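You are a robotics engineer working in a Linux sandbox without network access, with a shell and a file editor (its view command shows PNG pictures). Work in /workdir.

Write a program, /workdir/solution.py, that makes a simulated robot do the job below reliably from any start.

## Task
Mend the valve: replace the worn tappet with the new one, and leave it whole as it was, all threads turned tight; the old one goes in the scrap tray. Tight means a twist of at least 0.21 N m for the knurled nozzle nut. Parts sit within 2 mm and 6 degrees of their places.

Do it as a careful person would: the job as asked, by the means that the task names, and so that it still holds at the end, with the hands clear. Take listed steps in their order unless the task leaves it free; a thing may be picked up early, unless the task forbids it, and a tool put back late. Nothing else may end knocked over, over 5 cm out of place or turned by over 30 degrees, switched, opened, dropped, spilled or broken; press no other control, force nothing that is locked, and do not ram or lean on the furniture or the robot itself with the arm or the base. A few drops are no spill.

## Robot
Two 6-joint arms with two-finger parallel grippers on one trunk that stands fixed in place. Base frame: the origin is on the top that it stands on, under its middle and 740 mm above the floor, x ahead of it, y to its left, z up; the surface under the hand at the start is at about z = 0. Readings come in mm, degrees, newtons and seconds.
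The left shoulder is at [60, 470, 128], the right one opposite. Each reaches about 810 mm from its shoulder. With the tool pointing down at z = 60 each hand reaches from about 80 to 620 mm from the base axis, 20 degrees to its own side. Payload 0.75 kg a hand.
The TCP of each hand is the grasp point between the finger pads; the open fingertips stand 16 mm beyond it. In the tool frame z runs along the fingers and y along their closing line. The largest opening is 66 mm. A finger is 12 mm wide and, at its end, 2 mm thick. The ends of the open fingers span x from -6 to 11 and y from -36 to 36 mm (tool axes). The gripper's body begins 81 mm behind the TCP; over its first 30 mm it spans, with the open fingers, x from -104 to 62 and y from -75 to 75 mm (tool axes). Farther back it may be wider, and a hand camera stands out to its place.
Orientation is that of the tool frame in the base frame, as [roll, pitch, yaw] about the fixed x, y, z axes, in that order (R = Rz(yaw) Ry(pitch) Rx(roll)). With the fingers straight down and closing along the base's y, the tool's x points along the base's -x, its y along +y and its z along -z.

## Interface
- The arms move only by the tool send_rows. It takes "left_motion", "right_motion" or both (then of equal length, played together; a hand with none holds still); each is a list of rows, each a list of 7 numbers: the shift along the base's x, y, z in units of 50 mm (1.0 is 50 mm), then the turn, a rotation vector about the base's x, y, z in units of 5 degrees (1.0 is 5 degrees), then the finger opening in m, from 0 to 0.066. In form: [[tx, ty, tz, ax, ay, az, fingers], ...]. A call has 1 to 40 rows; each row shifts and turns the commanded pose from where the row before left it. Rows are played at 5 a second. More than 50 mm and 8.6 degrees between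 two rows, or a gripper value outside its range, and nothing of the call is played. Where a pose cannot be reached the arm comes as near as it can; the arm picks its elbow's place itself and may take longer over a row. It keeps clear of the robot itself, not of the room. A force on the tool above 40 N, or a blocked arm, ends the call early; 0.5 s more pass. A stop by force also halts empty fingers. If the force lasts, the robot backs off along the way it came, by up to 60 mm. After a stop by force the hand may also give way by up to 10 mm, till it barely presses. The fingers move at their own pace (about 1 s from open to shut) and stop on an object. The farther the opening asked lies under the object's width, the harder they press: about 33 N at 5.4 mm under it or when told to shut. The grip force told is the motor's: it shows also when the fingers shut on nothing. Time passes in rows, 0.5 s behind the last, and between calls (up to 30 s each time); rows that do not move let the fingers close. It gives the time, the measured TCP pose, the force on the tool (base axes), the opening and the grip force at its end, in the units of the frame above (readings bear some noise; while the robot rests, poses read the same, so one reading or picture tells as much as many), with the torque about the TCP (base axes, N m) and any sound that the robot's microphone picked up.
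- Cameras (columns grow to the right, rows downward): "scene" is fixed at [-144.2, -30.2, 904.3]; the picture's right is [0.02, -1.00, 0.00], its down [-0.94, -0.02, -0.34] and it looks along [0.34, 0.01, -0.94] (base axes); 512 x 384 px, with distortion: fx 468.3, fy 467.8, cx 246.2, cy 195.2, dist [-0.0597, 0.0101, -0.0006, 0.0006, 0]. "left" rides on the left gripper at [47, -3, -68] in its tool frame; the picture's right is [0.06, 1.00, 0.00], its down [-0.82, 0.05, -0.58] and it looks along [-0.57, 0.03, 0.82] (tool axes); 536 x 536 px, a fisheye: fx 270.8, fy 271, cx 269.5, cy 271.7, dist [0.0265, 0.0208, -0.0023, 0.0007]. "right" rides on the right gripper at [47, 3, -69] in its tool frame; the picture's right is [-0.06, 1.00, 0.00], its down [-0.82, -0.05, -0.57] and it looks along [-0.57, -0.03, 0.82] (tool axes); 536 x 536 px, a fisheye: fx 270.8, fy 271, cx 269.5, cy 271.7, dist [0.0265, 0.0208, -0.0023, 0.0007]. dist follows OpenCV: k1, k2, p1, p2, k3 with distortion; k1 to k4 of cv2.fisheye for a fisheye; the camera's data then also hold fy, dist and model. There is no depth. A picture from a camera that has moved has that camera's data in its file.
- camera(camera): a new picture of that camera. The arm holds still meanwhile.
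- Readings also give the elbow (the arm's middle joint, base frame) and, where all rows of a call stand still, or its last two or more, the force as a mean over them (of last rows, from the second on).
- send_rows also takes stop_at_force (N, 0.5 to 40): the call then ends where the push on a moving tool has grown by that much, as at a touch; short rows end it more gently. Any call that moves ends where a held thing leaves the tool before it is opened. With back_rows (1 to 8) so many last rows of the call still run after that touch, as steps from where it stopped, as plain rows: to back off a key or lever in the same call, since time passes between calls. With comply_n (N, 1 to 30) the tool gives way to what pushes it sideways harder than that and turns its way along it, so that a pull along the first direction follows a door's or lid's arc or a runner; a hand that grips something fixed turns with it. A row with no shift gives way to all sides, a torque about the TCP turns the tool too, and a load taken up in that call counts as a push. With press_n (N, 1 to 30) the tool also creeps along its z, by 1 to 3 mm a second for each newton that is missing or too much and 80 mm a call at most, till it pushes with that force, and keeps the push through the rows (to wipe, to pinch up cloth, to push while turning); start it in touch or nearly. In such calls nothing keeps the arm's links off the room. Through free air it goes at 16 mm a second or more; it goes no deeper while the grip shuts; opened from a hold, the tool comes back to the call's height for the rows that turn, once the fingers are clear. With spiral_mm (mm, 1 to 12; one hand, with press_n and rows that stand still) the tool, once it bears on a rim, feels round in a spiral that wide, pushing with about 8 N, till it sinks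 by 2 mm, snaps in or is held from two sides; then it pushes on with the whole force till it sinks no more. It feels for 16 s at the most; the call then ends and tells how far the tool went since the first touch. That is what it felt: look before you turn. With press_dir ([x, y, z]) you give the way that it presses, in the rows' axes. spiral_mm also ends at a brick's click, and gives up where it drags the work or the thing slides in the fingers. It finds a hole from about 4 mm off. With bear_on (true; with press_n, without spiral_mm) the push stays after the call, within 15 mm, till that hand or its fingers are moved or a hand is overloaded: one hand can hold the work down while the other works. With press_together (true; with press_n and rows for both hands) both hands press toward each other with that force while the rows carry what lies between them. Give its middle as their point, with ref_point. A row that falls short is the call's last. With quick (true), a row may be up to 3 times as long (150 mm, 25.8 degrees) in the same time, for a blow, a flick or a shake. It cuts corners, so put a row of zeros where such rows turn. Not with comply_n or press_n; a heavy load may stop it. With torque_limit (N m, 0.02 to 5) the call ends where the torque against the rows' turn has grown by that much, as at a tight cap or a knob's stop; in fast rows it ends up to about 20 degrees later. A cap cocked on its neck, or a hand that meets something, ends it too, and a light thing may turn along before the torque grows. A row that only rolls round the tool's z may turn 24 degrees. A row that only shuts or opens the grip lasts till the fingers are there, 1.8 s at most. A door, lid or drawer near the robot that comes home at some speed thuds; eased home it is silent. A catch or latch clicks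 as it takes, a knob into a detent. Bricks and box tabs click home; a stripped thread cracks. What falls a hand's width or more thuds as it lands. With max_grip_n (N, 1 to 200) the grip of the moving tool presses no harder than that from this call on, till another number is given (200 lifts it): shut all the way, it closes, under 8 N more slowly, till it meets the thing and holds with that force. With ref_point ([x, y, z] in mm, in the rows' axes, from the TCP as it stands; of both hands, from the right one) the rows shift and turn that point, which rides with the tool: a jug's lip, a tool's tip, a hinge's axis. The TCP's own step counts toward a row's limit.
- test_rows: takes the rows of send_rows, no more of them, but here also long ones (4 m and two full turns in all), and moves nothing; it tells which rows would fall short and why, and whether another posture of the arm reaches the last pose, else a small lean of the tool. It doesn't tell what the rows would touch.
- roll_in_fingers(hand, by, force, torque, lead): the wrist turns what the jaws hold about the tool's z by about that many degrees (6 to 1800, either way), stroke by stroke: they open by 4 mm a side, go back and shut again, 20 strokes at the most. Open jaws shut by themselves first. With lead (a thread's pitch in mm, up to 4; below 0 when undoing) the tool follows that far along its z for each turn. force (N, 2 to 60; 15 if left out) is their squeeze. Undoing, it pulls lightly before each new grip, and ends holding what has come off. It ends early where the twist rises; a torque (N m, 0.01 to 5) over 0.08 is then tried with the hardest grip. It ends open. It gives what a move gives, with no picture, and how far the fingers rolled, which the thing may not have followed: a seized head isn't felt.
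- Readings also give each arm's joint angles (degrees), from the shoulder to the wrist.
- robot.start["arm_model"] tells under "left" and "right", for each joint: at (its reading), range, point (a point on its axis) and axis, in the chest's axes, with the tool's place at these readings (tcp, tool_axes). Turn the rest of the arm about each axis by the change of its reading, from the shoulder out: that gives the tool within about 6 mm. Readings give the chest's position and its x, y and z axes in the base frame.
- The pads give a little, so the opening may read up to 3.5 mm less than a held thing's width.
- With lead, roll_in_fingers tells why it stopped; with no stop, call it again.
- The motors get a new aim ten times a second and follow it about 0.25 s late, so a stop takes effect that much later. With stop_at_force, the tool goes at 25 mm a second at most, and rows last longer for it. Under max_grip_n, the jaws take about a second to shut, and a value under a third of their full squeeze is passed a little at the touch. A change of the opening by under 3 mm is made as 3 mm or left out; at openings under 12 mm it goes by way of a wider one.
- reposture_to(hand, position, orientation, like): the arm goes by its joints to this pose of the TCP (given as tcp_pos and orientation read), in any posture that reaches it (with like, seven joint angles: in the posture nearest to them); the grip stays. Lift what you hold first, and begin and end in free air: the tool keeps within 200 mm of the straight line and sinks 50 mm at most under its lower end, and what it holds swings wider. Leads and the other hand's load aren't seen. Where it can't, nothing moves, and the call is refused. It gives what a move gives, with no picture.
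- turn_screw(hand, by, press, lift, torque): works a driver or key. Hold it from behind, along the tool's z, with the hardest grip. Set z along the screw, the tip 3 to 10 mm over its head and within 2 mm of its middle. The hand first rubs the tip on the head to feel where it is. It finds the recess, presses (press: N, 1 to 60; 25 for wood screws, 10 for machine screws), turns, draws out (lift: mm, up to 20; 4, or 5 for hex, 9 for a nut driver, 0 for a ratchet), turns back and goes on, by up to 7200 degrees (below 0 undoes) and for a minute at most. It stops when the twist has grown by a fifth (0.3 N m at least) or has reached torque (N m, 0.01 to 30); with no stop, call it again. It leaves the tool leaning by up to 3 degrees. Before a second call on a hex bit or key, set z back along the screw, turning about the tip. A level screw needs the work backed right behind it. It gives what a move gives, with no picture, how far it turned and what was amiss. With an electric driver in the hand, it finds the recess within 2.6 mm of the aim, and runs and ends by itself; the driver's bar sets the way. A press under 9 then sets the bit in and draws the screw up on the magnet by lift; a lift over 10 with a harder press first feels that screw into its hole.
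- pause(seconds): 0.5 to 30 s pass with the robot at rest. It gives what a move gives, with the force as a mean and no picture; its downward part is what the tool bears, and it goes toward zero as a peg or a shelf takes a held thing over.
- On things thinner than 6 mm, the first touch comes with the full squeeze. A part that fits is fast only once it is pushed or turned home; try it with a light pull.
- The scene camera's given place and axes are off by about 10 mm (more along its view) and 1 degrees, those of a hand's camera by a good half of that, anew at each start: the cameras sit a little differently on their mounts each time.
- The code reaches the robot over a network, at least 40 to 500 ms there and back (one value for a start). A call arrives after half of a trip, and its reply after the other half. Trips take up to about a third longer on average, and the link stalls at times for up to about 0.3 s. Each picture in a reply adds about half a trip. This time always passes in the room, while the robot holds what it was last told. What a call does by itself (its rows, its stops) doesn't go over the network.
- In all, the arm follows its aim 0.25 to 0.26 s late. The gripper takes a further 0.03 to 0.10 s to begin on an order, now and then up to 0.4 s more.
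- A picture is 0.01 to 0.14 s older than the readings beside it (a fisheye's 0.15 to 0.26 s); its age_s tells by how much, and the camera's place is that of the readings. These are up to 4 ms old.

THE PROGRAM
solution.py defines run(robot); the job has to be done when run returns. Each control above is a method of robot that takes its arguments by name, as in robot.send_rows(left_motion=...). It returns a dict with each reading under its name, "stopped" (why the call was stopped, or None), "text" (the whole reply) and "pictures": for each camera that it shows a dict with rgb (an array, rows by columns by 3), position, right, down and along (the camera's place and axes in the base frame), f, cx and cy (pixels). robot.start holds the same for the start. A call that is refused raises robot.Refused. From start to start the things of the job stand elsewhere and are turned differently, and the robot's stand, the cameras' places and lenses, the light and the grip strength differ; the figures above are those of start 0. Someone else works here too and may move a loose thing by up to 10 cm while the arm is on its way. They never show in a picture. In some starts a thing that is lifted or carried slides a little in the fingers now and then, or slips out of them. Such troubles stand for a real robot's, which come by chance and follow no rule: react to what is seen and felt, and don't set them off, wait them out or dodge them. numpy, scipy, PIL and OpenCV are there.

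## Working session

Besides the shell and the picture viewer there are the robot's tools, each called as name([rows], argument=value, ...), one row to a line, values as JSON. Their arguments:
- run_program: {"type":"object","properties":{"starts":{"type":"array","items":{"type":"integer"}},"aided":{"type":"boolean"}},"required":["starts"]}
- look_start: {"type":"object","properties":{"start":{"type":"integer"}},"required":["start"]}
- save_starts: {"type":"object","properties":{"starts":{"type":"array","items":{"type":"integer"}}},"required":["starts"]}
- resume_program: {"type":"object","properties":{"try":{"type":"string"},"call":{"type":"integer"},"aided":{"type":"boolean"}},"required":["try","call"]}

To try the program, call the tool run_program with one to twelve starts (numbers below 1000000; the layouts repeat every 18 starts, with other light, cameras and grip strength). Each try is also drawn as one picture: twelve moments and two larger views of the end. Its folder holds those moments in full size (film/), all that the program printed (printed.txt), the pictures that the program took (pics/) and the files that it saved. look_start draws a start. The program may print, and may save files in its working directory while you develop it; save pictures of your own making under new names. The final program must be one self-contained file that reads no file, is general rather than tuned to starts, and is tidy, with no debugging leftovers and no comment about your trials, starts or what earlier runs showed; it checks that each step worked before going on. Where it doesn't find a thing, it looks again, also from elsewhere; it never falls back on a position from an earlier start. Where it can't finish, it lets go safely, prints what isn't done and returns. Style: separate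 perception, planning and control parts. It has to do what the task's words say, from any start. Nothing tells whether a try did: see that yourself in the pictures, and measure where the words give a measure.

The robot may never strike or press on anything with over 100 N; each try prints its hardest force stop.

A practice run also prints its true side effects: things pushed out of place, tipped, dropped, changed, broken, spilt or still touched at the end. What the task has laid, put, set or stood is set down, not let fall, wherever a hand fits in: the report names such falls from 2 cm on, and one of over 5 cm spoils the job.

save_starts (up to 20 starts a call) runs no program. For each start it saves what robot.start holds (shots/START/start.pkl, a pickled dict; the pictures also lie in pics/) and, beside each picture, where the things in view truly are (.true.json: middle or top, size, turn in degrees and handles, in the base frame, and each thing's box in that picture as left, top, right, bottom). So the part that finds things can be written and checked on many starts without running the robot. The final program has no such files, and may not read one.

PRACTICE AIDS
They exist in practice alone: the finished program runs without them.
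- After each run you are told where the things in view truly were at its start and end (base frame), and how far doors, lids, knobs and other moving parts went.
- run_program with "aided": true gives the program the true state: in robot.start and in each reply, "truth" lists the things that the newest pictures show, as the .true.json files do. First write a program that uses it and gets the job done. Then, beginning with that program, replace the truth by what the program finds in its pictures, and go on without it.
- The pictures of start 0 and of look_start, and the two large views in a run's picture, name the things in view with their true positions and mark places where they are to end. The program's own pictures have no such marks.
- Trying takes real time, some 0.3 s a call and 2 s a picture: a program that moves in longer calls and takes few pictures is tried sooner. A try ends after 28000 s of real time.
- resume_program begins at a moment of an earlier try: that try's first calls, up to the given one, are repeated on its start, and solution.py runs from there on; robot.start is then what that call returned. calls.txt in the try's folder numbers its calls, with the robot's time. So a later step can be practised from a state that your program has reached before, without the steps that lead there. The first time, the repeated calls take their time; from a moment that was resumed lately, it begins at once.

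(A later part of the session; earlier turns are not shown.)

View /workdir/view/a.png

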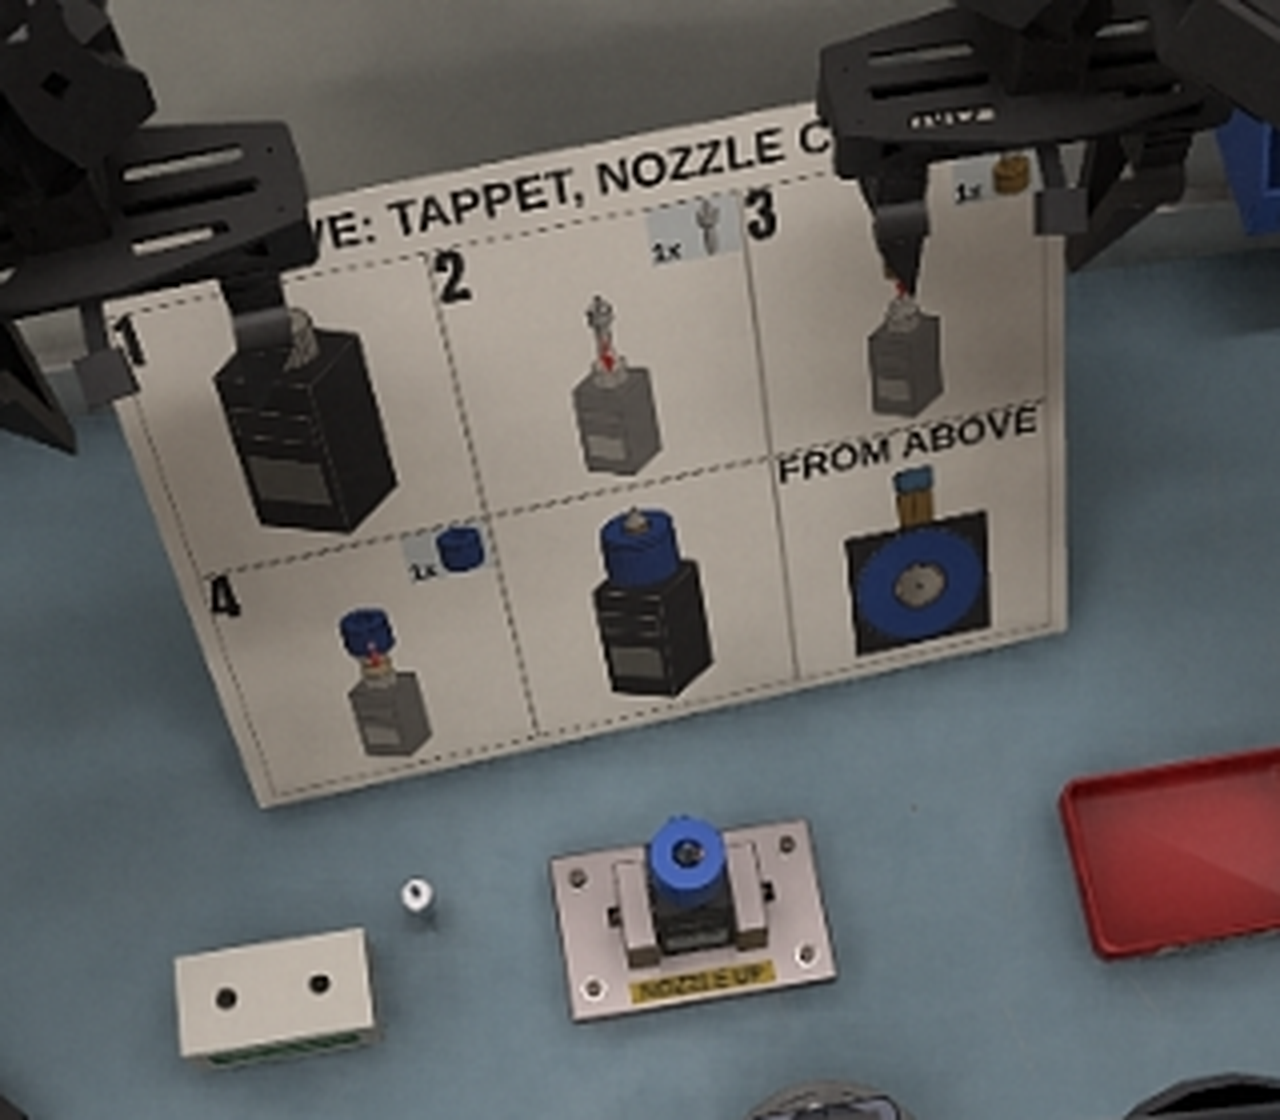

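View /workdir/view/b.png

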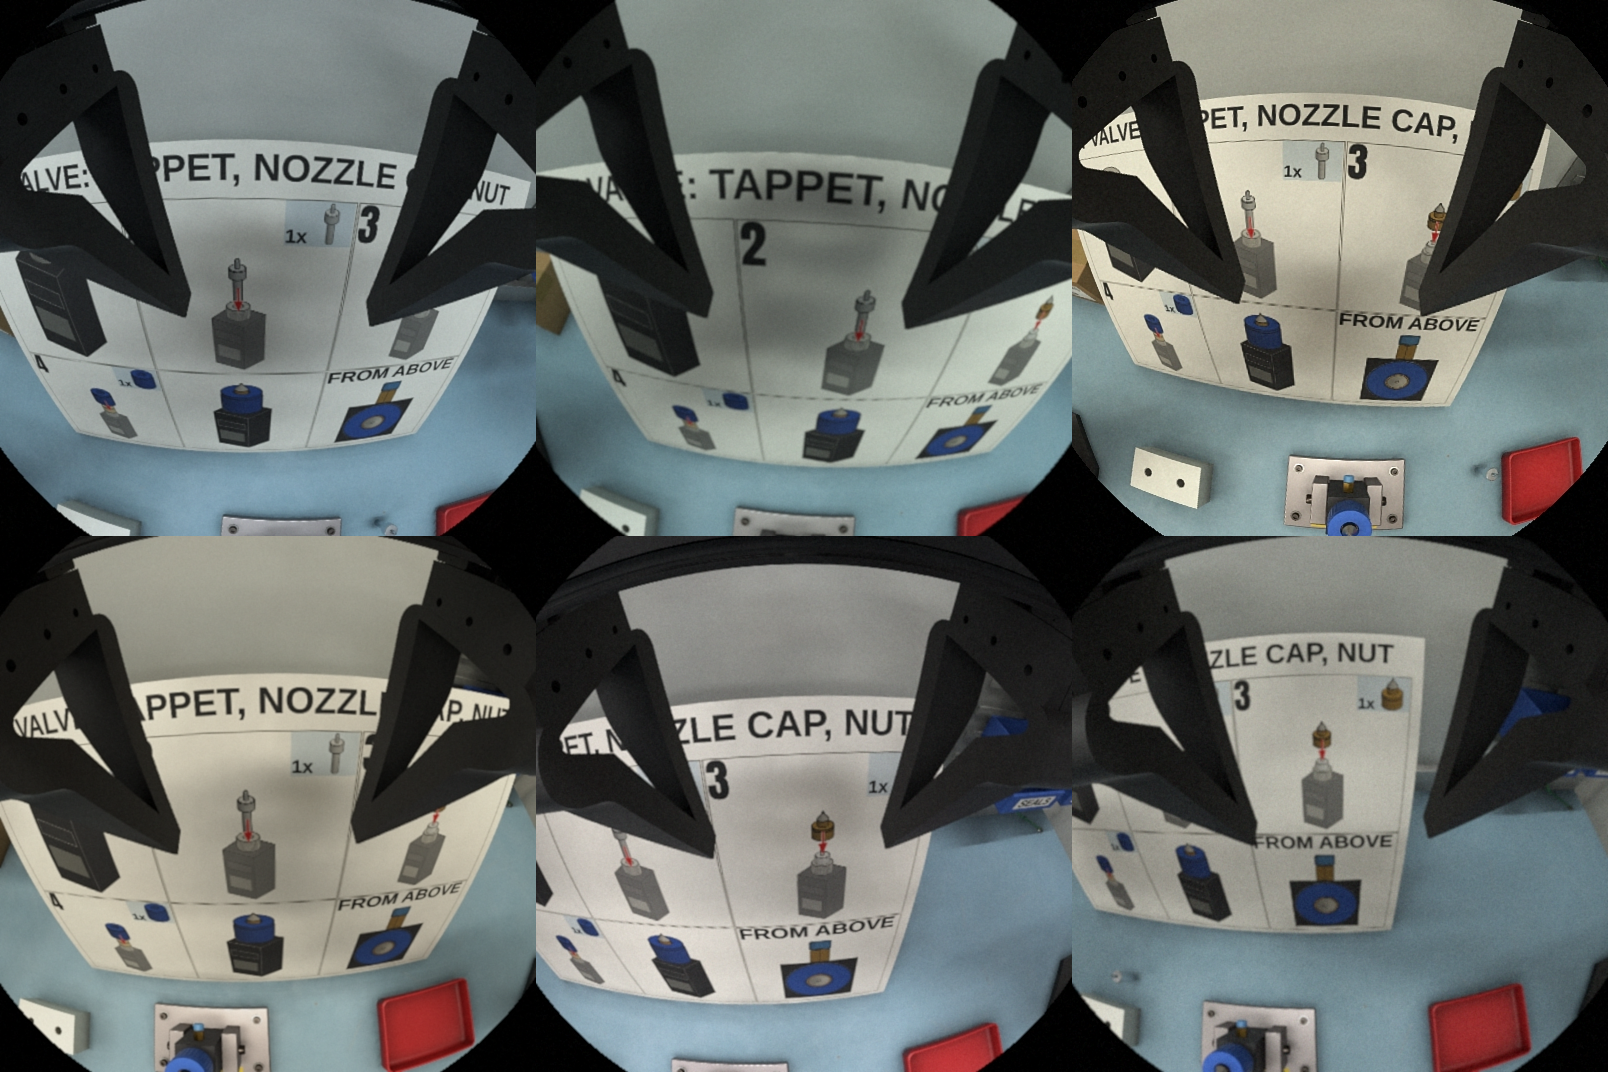

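```bash
mkdir -p /workdir/dev && cd /workdir && cat > dev/base.py <<'EOF'
import numpy as np, pickle, cv2
from scipy.spatial.transform import Rotation as Rot

def rpy(o): return Rot.from_euler('xyz', o, degrees=True).as_matrix()
def rv(v): return Rot.from_rotvec(np.asarray(v,float), degrees=True).as_matrix()
def logr(R): return Rot.from_matrix(R).as_rotvec(degrees=True)
def down(az, tilt=0.0):
    """tool pointing down, camera looking toward azimuth az; tilt>0 swings the fingers toward az"""
    return rv([0,0,az]) @ rv([0,-tilt,0]) @ rpy([180,0,180])
LOG=[]
def note(tag, r):
    LOG.append((tag, r))
def dump():
    pickle.dump(LOG, open('log.pkl','wb'))
class Arm:
    def __init__(s, robot, name):
        s.robot=robot; s.n=name; s.gap=0.066
        s.take(robot.start); s.cp=s.p.copy(); s.cR=s.R.copy()
    def take(s, r):
        s.r=r
        s.p=np.array(r[s.n+'_tcp_pos'],float); s.R=rpy(r[s.n+'_orientation'])
    def rows(s, dp, dr, step=25., turn=6., still=0):
        n=int(max(1,np.ceil(max(np.linalg.norm(dp)/step, np.linalg.norm(dr)/turn))))
        return [list(np.r_[np.array(dp)/n/50, np.array(dr)/n/5, s.gap]) for _ in range(n)]+[[0,0,0,0,0,0,s.gap]]*still
    def send(s, rows, tag='', **kw):
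        for i in range(0,len(rows),40):
            r=s.robot.send_rows(**{s.n+'_motion':[[float(x) for x in w] for w in rows[i:i+40]]}, **kw)
            s.take(r); note(tag,r)
            if r['stopped']: print('STOPPED', r['stopped']); break
        return r
    def goto(s, p, R=None, tag='', step=25., turn=6., still=0, **kw):
        R=s.cR if R is None else R
        rows=s.rows(np.array(p)-s.cp, logr(R@s.cR.T), step, turn, still)
        s.cp=np.array(p,float); s.cR=R
        r=s.send(rows, tag, **kw)
        print(f"{tag} t={r['t']} cmd {s.cp.round(1)} err {(s.p-s.cp).round(1)} rot {logr(s.R@s.cR.T).round(2)} F {r[s.n+'_ft_force']} T {r[s.n+'_wrist_torque']} gap {r[s.n+'_finger_gap']} q {r[s.n+'_joint angles']} pics {list(r.get('pictures',{}))}")
        return r
    def shot(s, tag='', cam=None):
        r=s.robot.camera(camera=cam or s.n); note(tag,r); return r
EOF
cat > dev/e1.py <<'EOF'
def run(robot):
    L=Arm(robot,'left'); Rr=Arm(robot,'right')
    print([m for m in dir(robot) if not m.startswith('_')])
    r=L.goto([230,200,290],tag='up')
    print(r['text']); print(r.keys())
    r=L.goto([145,140,220],down(-79),tag='over')
    r=L.shot('a'); print(r['text']); print(r.keys())
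    L.shot('s','scene'); L.shot('r','right')
    L.goto([145,40,200],tag='over2'); L.shot('a')
    L.goto([145,40,160],tag='over3'); L.shot('a'); L.shot('s','scene')
    L.goto([145,40,160],tag='still'); 
    L.goto([145,40,145],tag='over3'); L.shot('a')
    L.goto([145,40,160],down(-30),tag='yaw'); L.shot('a')
    L.goto([145,40,160],down(20),tag='yaw'); L.shot('a'); L.shot('s','scene')
    L.goto([145,40,160],down(-120),tag='yaw'); L.shot('a'); L.shot('s','scene')
    L.goto([145,110,150],down(-90,30),tag='tilt'); L.shot('a'); L.shot('s','scene')
    dump()
EOF
cat dev/base.py dev/e1.py > solution.py
```

```text
(no output)
```

run_program(starts=[0], aided=true)

```text
start 0: the program ran to its end; ended at 27 s after 24 calls; force stops 0; side effects: none; picture: runs/003_start0/film.png
truly, at the start (base frame, mm): new tappet middle [193.0, 190.0, 24.0], turned 178.0 degrees; brass nozzle cap middle [145.0, 40.0, 109.0], turned -90.0 degrees; knurled nozzle nut middle [145.0, 40.0, 98.0], turned -90.0 degrees; scrap tray top [135.0, -210.0, 4.0], turned -90.0 degrees; leaflet middle [368.0, -22.0, 133.0], turned -87.0 degrees; tappet block middle [135.0, 240.0, 17.0], turned -90.0 degrees; scrap tray middle [135.0, -210.0, 11.0], turned -90.0 degrees; seal kit carton middle [395.0, 500.0, 43.0], turned -94.0 degrees
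truly, at the end (base frame, mm): new tappet middle [193.0, 190.0, 24.0], turned 178.0 degrees; brass nozzle cap middle [145.0, 40.0, 109.0], turned -90.0 degrees; knurled nozzle nut middle [145.0, 40.0, 98.0], turned -90.0 degrees; scrap tray top [135.0, -210.0, 4.0], turned -90.0 degrees; tappet block middle [135.0, 240.0, 17.0], turned -90.0 degrees; leaflet middle [368.0, -22.0, 133.0], turned -87.0 degrees; scrap tray middle [135.0, -210.0, 11.0], turned -90.0 degrees
ght_ft_force: [4.0, 6.0, 3.7]
right_wrist_torque: [-0.07, 0.14, 0.02]
right_finger_gap: 66.0
right_finger_force: 0.1
right_joint angles: [53.6, 28.7, 0.0, 42.1, 0.1, 110.1, 53.3]
right_elbow: [176.1, -312.0, 361.9]
left joints allow a turn about the tool's z of: [230.0, -110.0]
chest position: [0.1, -0.1, 127.9]
chest axes: [[1.0, 0.0, 0.0], [0.0, 1.0, 0.0], [0.0, 0.0, 1.0]]
dict_keys(['stopped', 'text', 't', 'left_tcp_pos', 'left_orientation', 'left_ft_force', 'left_wrist_torque', 'left_finger_gap', 'left_finger_force', 'left_joint angles', 'left_elbow', 'right_tcp_pos', 'right_orientation', 'right_ft_force', 'right_wrist_torque', 'right_finger_gap', 'right_finger_force', 'right_joint angles', 'right_elbow', "left joints allow a turn about the tool's z of", 'chest position', 'chest axes', 'truth', 'pictures'])
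over t=4.8 cmd [145. 140. 220.] err [0.8 0.7 4.5] rot [-0.51  0.51  0.4 ] F [-0.5, -0.6, 2.9] T [0.17, -0.03, -0.02] gap 66.0 q [75.0, -3.9, 0.0, 95.3, 0.6, 88.3, -3.6] pics []
taken
dict_keys(['stopped', 'text', 'taken', 'truth', 'pictures'])
over2 t=7.5 cmd [145.  40. 200.] err [ 0.1  4.  -0.9] rot [ 0.08  0.63 -0.1 ] F [-1.2, 6.6, -3.0] T [-0.12, -0.03, -0.01] gap 66.0 q [78.4, 15.0, 0.0, 75.7, 0.6, 89.5, -0.8] pics []
over3 t=8.9 cmd [145.  40. 160.] err [0.2 2.1 4. ] rot [-0.41  0.53 -0.1 ] F [0.8, 0.2, 2.2] T [0.12, 0.03, -0.01] gap 66.0 q [78.5, 15.5, 0.0, 81.6, 0.6, 82.5, -0.8] pics []
still t=10.6 cmd [145.  40. 160.] err [0.  2.2 3. ] rot [-0.41  0.53 -0.1 ] F [-0.3, -0.9, 2.3] T [0.13, 0.01, -0.01] gap 66.0 q [78.5, 15.6, 0.0, 81.8, 0.6, 82.4, -0.8] pics []
over3 t=11.5 cmd [145.  40. 145.] err [0.3 1.5 3.7] rot [-0.51  0.51 -0.1 ] F [0.2, 0.1, 2.4] T [0.15, -0.01, -0.04] gap 66.0 q [78.5, 16.0, 0.0, 83.8, 0.6, 79.9, -0.8] pics []
yaw t=14.3 cmd [145.  40. 160.] err [-0.3  2.9 -5.9] rot [ 0.36  0.02 -0.3 ] F [-1.1, 3.9, -2.8] T [-0.17, 0.05, 0.01] gap 66.0 q [78.8, 16.1, 0.0, 82.7, 0.0, 81.6, 48.5] pics []
yaw t=17.2 cmd [145.  40. 160.] err [-0.6  2.5 -1.8] rot [ 0.59 -0.75 -0.5 ] F [-0.2, 0.3, 0.1] T [0.13, -0.04, -0.06] gap 66.0 q [79.2, 16.1, 0.0, 81.9, -0.8, 82.4, 98.8] pics []
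yaw t=23.4 cmd [145.  40. 160.] err [-1.4  2.7 -0.7] rot [0.65 1.13 0.3 ] F [-1.2, 7.4, -2.0] T [-0.14, -0.06, 0.04] gap 66.0 q [78.5, 16.3, 0.0, 81.5, 1.0, 83.2, -41.4] pics []
tilt t=26.3 cmd [145. 110. 150.] err [-0.5  0.5 -1. ] rot [ 0.9   0.69 -0.89] F [2.4, -5.5, 0.9] T [0.07, -0.01, -0.03] gap 66.0 q [71.4, -11.7, 0.0, 123.3, 14.9, 41.9, -28.1] pics []
```

```bash
cd /workdir; ls -R runs/003_start0 | head -80; cat runs/003_start0/calls.txt; head -50 runs/003_start0/printed.txt
```

```text
runs/003_start0:
calls.txt
film
film.png
log.pkl
pics
printed.txt
solution.py

runs/003_start0/film:
00_0s.png
01_5s.png
02_5s.png
03_9s.png
04_15s.png
05_18s.png
06_18s.png
07_23s.png
08_24s.png
09_27s.png
10_27s.png
11_27s.png

runs/003_start0/pics:
000_left.json
000_left.png
000_right.json
000_right.png
000_scene.json
000_scene.png
003_left.json
003_left.png
004_scene.json
004_scene.png
005_right.json
005_right.png
007_left.json
007_left.png
009_left.json
009_left.png
010_scene.json
010_scene.png
013_left.json
013_left.png
015_left.json
015_left.png
018_left.json
018_left.png
019_scene.json
019_scene.png
022_left.json
022_left.png
023_scene.json
023_scene.png
025_left.json
025_left.png
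026_scene.json
026_scene.png
1 1.2 s send_rows
2 4.8 s send_rows
3 5.0 s camera
4 5.2 s camera
5 5.6 s camera
6 7.5 s send_rows
7 7.7 s camera
8 8.9 s send_rows
9 9.1 s camera
10 9.5 s camera
11 10.6 s send_rows
12 11.5 s send_rows
13 11.7 s camera
14 14.3 s send_rows
15 14.5 s camera
16 17.2 s send_rows
17 17.4 s camera
18 17.8 s camera
19 23.4 s send_rows
20 23.6 s camera
21 23.9 s camera
22 26.3 s send_rows
23 26.5 s camera
24 26.8 s camera
['Refused', 'start']
up t=1.2 cmd [230. 200. 290.] err [ 3.1 -2.5 -0.8] rot [-0.1 -0.1 -0.1] F [3.1, -5.8, 2.9] T [-0.1, -0.13, -0.02] gap 66.0 q [57.4, -5.4, 0.0, 84.5, 0.2, 101.7, 57.3] pics []
t: 1.2
left_tcp_pos: [233.1, 197.5, 289.2]
left_orientation: [179.5, -0.5, 179.8]
left_ft_force: [3.1, -5.8, 2.9]
left_wrist_torque: [-0.1, -0.13, -0.02]
left_finger_gap: 66.0
left_finger_force: 0.1
left_joint angles: [57.4, -5.4, 0.0, 84.5, 0.2, 101.7, 57.3]
left_elbow: [77.0, 444.0, 432.0]
right_tcp_pos: [342.5, -85.8, 261.0]
right_orientation: [-179.3, -0.6, -179.6]
right_ft_force: [4.0, 6.0, 3.7]
right_wrist_torque: [-0.07, 0.14, 0.02]
right_finger_gap: 66.0
right_finger_force: 0.1
right_joint angles: [53.6, 28.7, 0.0, 42.1, 0.1, 110.1, 53.3]
right_elbow: [176.1, -312.0, 361.9]
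left joints allow a turn about the tool's z of: [230.0, -110.0]
chest position: [0.1, -0.1, 127.9]
chest axes: [[1.0, 0.0, 0.0], [0.0, 1.0, 0.0], [0.0, 0.0, 1.0]]
dict_keys(['stopped', 'text', 't', 'left_tcp_pos', 'left_orientation', 'left_ft_force', 'left_wrist_torque', 'left_finger_gap', 'left_finger_force', 'left_joint angles', 'left_elbow', 'right_tcp_pos', 'right_orientation', 'right_ft_force', 'right_wrist_torque', 'right_finger_gap', 'right_finger_force', 'right_joint angles', 'right_elbow', "left joints allow a turn about the tool's z of", 'chest position', 'chest axes', 'truth', 'pictures'])
over t=4.8 cmd [145. 140. 220.] err [0.8 0.7 4.5] rot [-0.51  0.51  0.4 ] F [-0.5, -0.6, 2.9] T [0.17, -0.03, -0.02] gap 66.0 q [75.0, -3.9, 0.0, 95.3, 0.6, 88.3, -3.6] pics []
taken
dict_keys(['stopped', 'text', 'taken', 'truth', 'pictures'])
over2 t=7.5 cmd [145.  40. 200.] err [ 0.1  4.  -0.9] rot [ 0.08  0.63 -0.1 ] F [-1.2, 6.6, -3.0] T [-0.12, -0.03, -0.01] gap 66.0 q [78.4, 15.0, 0.0, 75.7, 0.6, 89.5, -0.8] pics []
over3 t=8.9 cmd [145.  40. 160.] err [0.2 2.1 4. ] rot [-0.41  0.53 -0.1 ] F [0.8, 0.2, 2.2] T [0.12, 0.03, -0.01] gap 66.0 q [78.5, 15.5, 0.0, 81.6, 0.6, 82.5, -0.8] pics []
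still t=10.6 cmd [145.  40. 160.] err [0.  2.2 3. ] rot [-0.41  0.53 -0.1 ] F [-0.3, -0.9, 2.3] T [0.13, 0.01, -0.01] gap 66.0 q [78.5, 15.6, 0.0, 81.8, 0.6, 82.4, -0.8] pics []
over3 t=11.5 cmd [145.  40. 145.] err [0.3 1.5 3.7] rot [-0.51  0.51 -0.1 ] F [0.2, 0.1, 2.4] T [0.15, -0.01, -0.04] gap 66.0 q [78.5, 16.0, 0.0, 83.8, 0.6, 79.9, -0.8] pics []
yaw t=14.3 cmd [145.  40. 160.] err [-0.3  2.9 -5.9] rot [ 0.36  0.02 -0.3 ] F [-1.1, 3.9, -2.8] T [-0.17, 0.05, 0.01] gap 66.0 q [78.8, 16.1, 0.0, 82.7, 0.0, 81.6, 48.5] pics []
yaw t=17.2 cmd [145.  40. 160.] err [-0.6  2.5 -1.8] rot [ 0.59 -0.75 -0.5 ] F [-0.2, 0.3, 0.1] T [0.13, -0.04, -0.06] gap 66.0 q [79.2, 16.1, 0.0, 81.9, -0.8, 82.4, 98.8] pics []
yaw t=23.4 cmd [145.  40. 160.] err [-1.4  2.7 -0.7] rot [0.65 1.13 0.3 ] F [-1.2, 7.4, -2.0] T [-0.14, -0.06, 0.04] gap 66.0 q [78.5, 16.3, 0.0, 81.5, 1.0, 83.2, -41.4] pics []
tilt t=26.3 cmd [145. 110. 150.] err [-0.5  0.5 -1. ] rot [ 0.9   0.69 -0.89] F [2.4, -5.5, 0.9] T [0.07, -0.01, -0.03] gap 66.0 q [71.4, -11.7, 0.0, 123.3, 14.9, 41.9, -28.1] pics []
```

View /workdir/runs/003_start0/film.png

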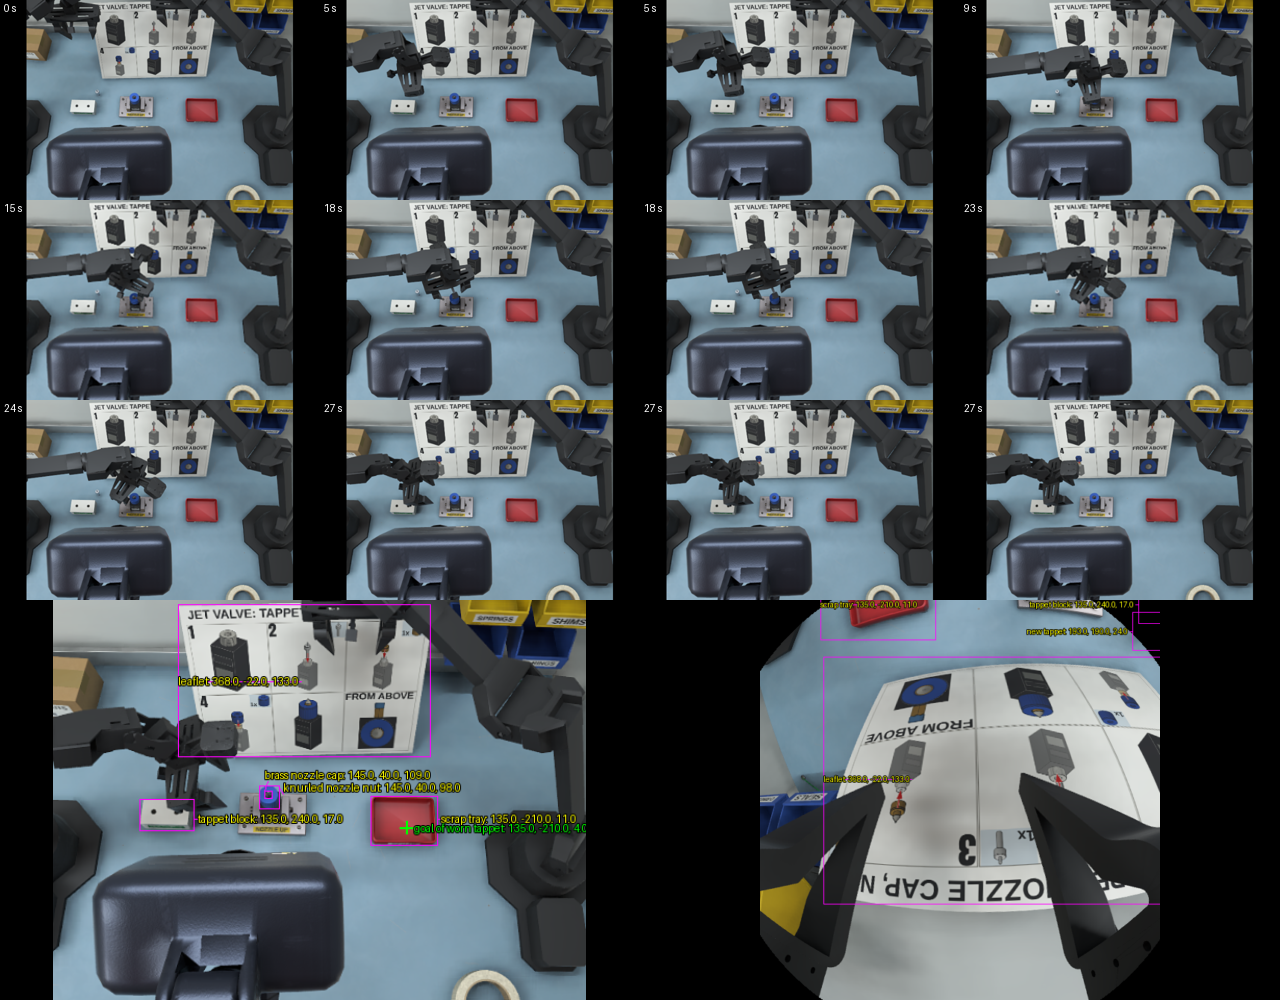

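```bash
cd /workdir; cat > dev/mont.py <<'EOF'
import sys,glob
from PIL import Image, ImageDraw
def mont(files,out,cols=3,crop=None,scale=1.0,rot=True):
    ims=[]
    for f in files:
        im=Image.open(f).convert('RGB')
        if crop and 'scene' not in f: im=im.crop(crop)
        if rot and 'scene' not in f: im=im.rotate(180)
        if scale!=1: im=im.resize((int(im.width*scale),int(im.height*scale)),Image.LANCZOS)
        ImageDraw.Draw(im).text((3,3),f.split('/')[-1],fill=(255,255,0))
        ims.append(im)
    w=max(i.width for i in ims); h=max(i.height for i in ims)
    W=Image.new('RGB',(w*cols,h*((len(ims)+cols-1)//cols)))
    for k,i in enumerate(ims): W.paste(i,((k%cols)*w,(k//cols)*h))
    W.save(out)
if __name__=='__main__':
    import argparse
    a=argparse.ArgumentParser(); a.add_argument('files',nargs='+'); a.add_argument('-o',default='view/a.png'); a.add_argument('-c',type=int,default=3); a.add_argument('--crop',default=None); a.add_argument('-s',type=float,default=1); a.add_argument('--norot',action='store_true')
    x=a.parse_args(); mont(x.files,x.o,x.c,tuple(map(int,x.crop.split(','))) if x.crop else None,x.s,not x.norot)
EOF
python3 dev/mont.py runs/003_start0/pics/{003,007,009,013,015,018,022,025}_left.png runs/003_start0/pics/005_right.png
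```

```text
(no output)
```

View /workdir/view/a.png

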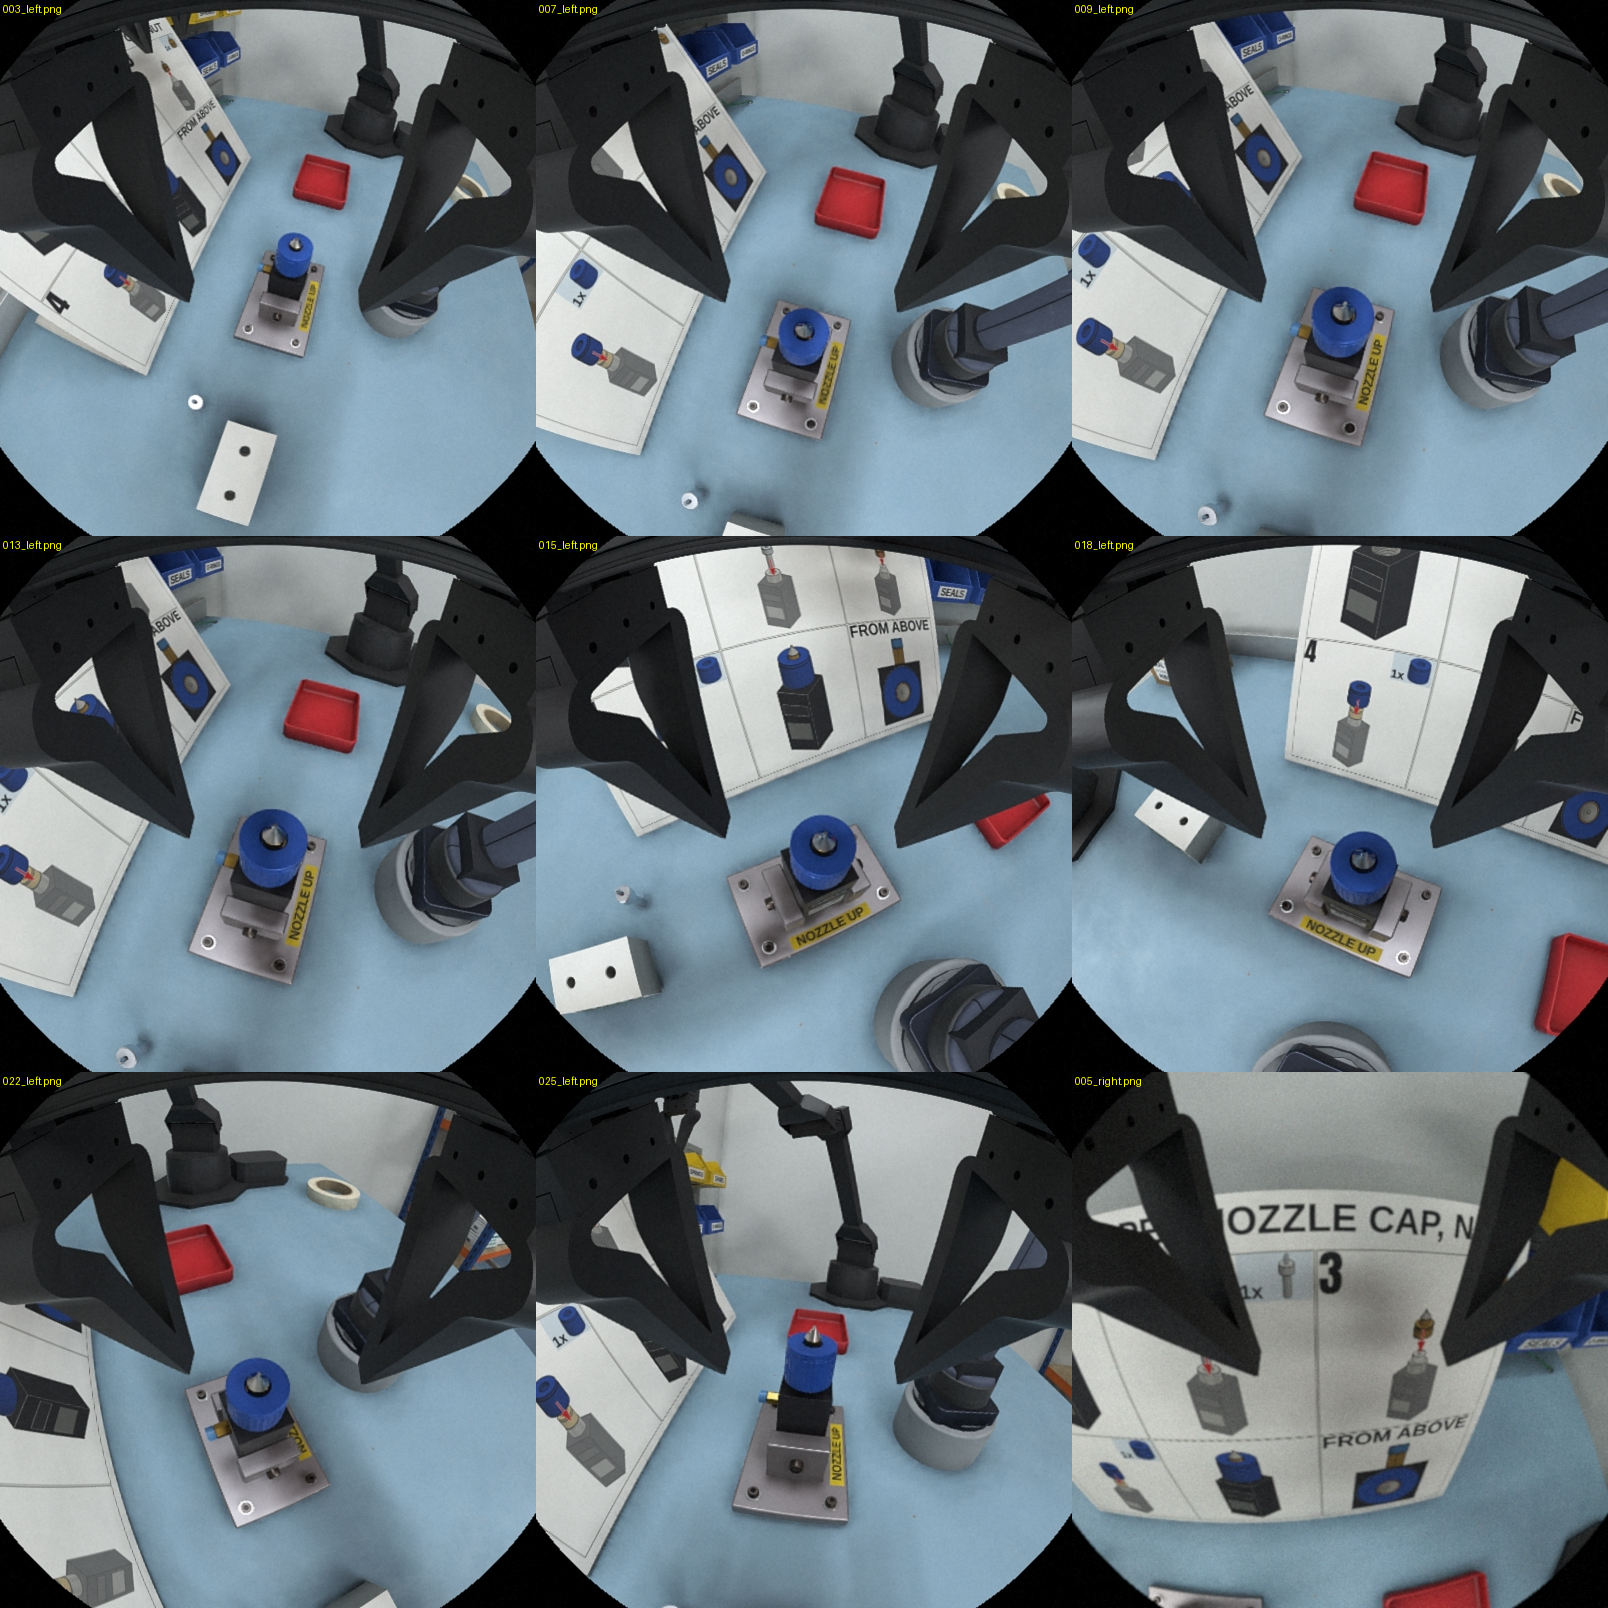

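```bash
cd /workdir; python3 dev/mont.py runs/003_start0/pics/{013,015,018,025}_left.png --crop 150,70,370,290 -s 3.6 -c 2
```

```text
(no output)
```

View /workdir/view/a.png

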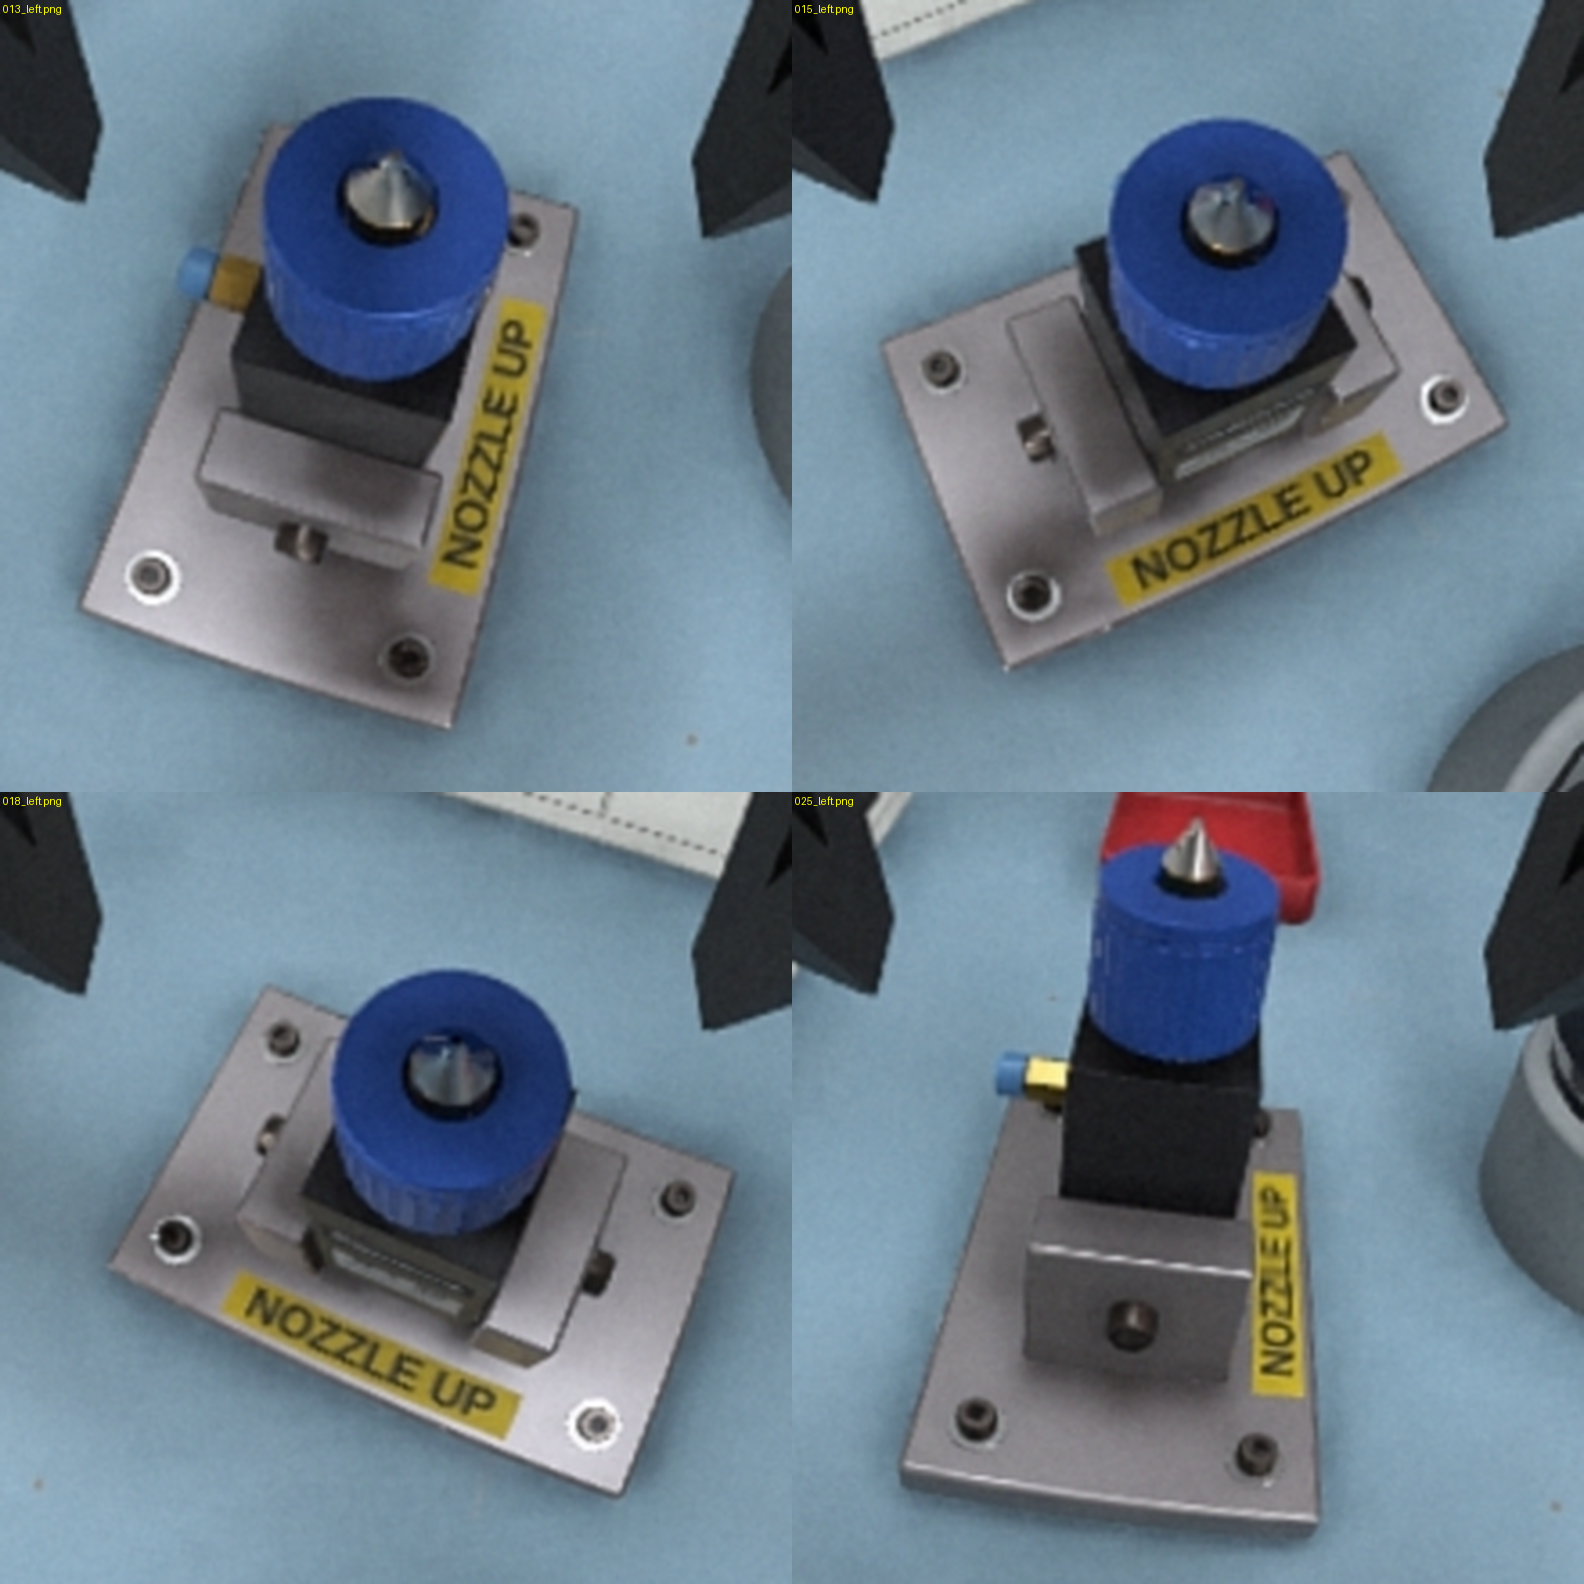

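```bash
cd /workdir; cat > dev/geo.py <<'EOF'
import numpy as np, json, cv2
from scipy.spatial.transform import Rotation as Rot
def rpy(o): return Rot.from_euler('xyz', o, degrees=True).as_matrix()
def rv(v): return Rot.from_rotvec(np.asarray(v,float), degrees=True).as_matrix()
def logr(R): return Rot.from_matrix(R).as_rotvec(degrees=True)
def campose(c):
    R=np.array([c['right'],c['down'],c['along']],float).T
    u,s,vt=np.linalg.svd(R); return np.array(c['position'],float), u@vt
def proj(c,P,p=None,R=None):
    if p is None: p,R=campose(c)
    X=(np.asarray(P,float)-p)@R
    r=np.hypot(X[...,0],X[...,1]); k=c['dist']
    if c['model']=='fisheye':
        th=np.arctan2(r,X[...,2]); t2=th*th
        s=th*(1+t2*(k[0]+t2*(k[1]+t2*(k[2]+t2*k[3]))))/np.maximum(r,1e-9)
        return np.stack([c['cx']+c['f']*X[...,0]*s, c['cy']+c['fy']*X[...,1]*s],-1)
    x=X[...,0]/X[...,2]; y=X[...,1]/X[...,2]; r2=x*x+y*y
    g=1+r2*(k[0]+r2*(k[1]+r2*k[4]))
    return np.stack([c['cx']+c['f']*(x*g+2*k[2]*x*y+k[3]*(r2+2*x*x)), c['cy']+c['fy']*(y*g+k[2]*(r2+2*y*y)+2*k[3]*x*y)],-1)
def ray(c,uv):
    uv=np.asarray(uv,float); x=(uv[...,0]-c['cx'])/c['f']; y=(uv[...,1]-c['cy'])/c['fy']; k=c['dist']
    d=np.hypot(x,y); th=d.copy()
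    for _ in range(8):
        t2=th*th; th=d/(1+t2*(k[0]+t2*(k[1]+t2*(k[2]+t2*k[3]))))
    s=np.sin(th)/np.maximum(d,1e-9)
    return np.stack([x*s,y*s,np.cos(th)],-1)
EOF
cat > dev/ba0.py <<'EOF'
import sys; sys.path.insert(0,'dev')
from geo import *
from scipy.optimize import least_squares
obs={
'013':((0,0),{'p++':(80,607),'p-+':(451,727),'p--':(577,210),'p+-':(268,126),'s++':(150,576),'s-+':(408,659),'s--':(523,231),'li+':(429,582),'lo+':(475,596),'lo-':(546,306),'li-':(503,298),'b++':(231,352),'b-+':(452,418),'ji+':(218,409),'ji-':(441,475),'jo+':(198,476),'jo-':(426,545),'tip':(392,148)}),
'015':((792,0),{'p++':(882,345),'p-+':(1008,668),'p--':(1508,424),'p+-':(1345,150),'s++':(940,368),'s-+':(1031,594),'s--':(1446,396),'li+':(1107,563),'lo+':(1125,607),'lo-':(1403,470),'li-':(1381,431),'b++':(1076,250),'b-+':(1166,441),'b--':(1356,343),'jo+':(1008,321),'ji+':(1068,296),'jo-':(1094,514),'ji-':(1157,484),'tip':(1238,177)}),
'018':((0,792),{'p++':(268,984),'p-+':(109,1267),'p--':(623,1497),'p+-':(735,1172),'s++':(282,1039),'s-+':(175,1238),'s--':(597,1423),'s+-':(678,1198),'li+':(238,1271),'lo+':(220,1311),'lo-':(507,1440),'li-':(522,1396),'b-+':(302,1195),'b--':(497,1284),'b+-':(577,1092),'tip':(458,1043)}),
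'025':((792,792),{'p++':(902,1467),'p-+':(1319,1521),'p--':(1299,1110),'s++':(976,1412),'s-+':(1256,1449),'li+':(1252,1393),'lo+':(1304,1398),'lo-':(1297,1176),'li-':(1255,1172),'b++':(1067,1069),'b-+':(1259,1083),'ji+':(1041,1198),'ji-':(1250,1219),'jo+':(1029,1245),'jo-':(1252,1275),'tip':(1199,817)})}
names=['pa','pb','pz','sa','sb','sz','li','lo','ly','ba','bb','bz','ja','ji','jo','jz','px']
x0=[35,55,8,27,47,12,-25,-34,28,17,17,82,22,18,30,45,0]
def pt(n,g):
    sg=lambda c:1 if c=='+' else -1
    if n=='tip': return [0,0,124]
    if n[0]=='p': return [g['px']+sg(n[1])*g['pa'],sg(n[2])*g['pb'],g['pz']]
    if n[0]=='s': return [g['px']+sg(n[1])*g['sa'],sg(n[2])*g['sb'],g['sz']]
    if n[0]=='b': return [sg(n[1])*g['ba'],sg(n[2])*g['bb'],g['bz']]
    if n[0]=='l': return [g[n[:2]],sg(n[2])*g['ly'],g['pz']]
    if n[0]=='j': return [sg(n[2])*g['ja'],g[n[:2]],g['jz']]
cams={k:json.load(open(f'runs/003_start0/pics/{k}_left.json')) for k in obs}
def res(x,show=False):
    g=dict(zip(names,x)); out=[]
    for i,(k,(o,d)) in enumerate(obs.items()):
        e=x[len(names)+6*i:][:6]; p,R=campose(cams[k])
        P=np.array([pt(n,g) for n in d])+[145,40,0]
        uv=np.array([(370-(X-o[0])/3.6-.5,290-(Y-o[1])/3.6-.5) for X,Y in d.values()])
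        r=proj(cams[k],P,p+e[:3],rv(e[3:])@R)-uv
        if show: print(k,e.round(2),np.abs(r).max().round(2),r.std().round(2))
        out+=list(r.ravel()/.4)+list(e[:3]/15)+list(e[3:]/4)
    out.append((g['pz']-10)/.2)
    return np.array(out)
s=least_squares(res,np.r_[x0,np.zeros(24)])
print(dict(zip(names,s.x.round(2).tolist()))); res(s.x,True)
EOF
python3 dev/ba0.py
```

```text
{'pa': 40.43, 'pb': 63.1, 'pz': 10.01, 'sa': 27.58, 'sb': 51.13, 'sz': 14.94, 'li': -27.1, 'lo': -37.64, 'ly': 34.65, 'ba': 17.51, 'bb': 17.22, 'bz': 79.94, 'ja': 20.85, 'ji': 19.41, 'jo': 32.52, 'jz': 48.05, 'px': 0.29}
013 [ 2.48 10.49  8.44 -0.18  2.42  2.07] 1.11 0.41
015 [-1.1   8.16  9.95  0.25  2.47  2.03] 1.64 0.46
018 [-0.99  4.66  9.77  0.4   3.05  2.05] 0.95 0.37
025 [ 1.51  8.4   4.33 -0.13  2.82  2.56] 1.92 0.59
```

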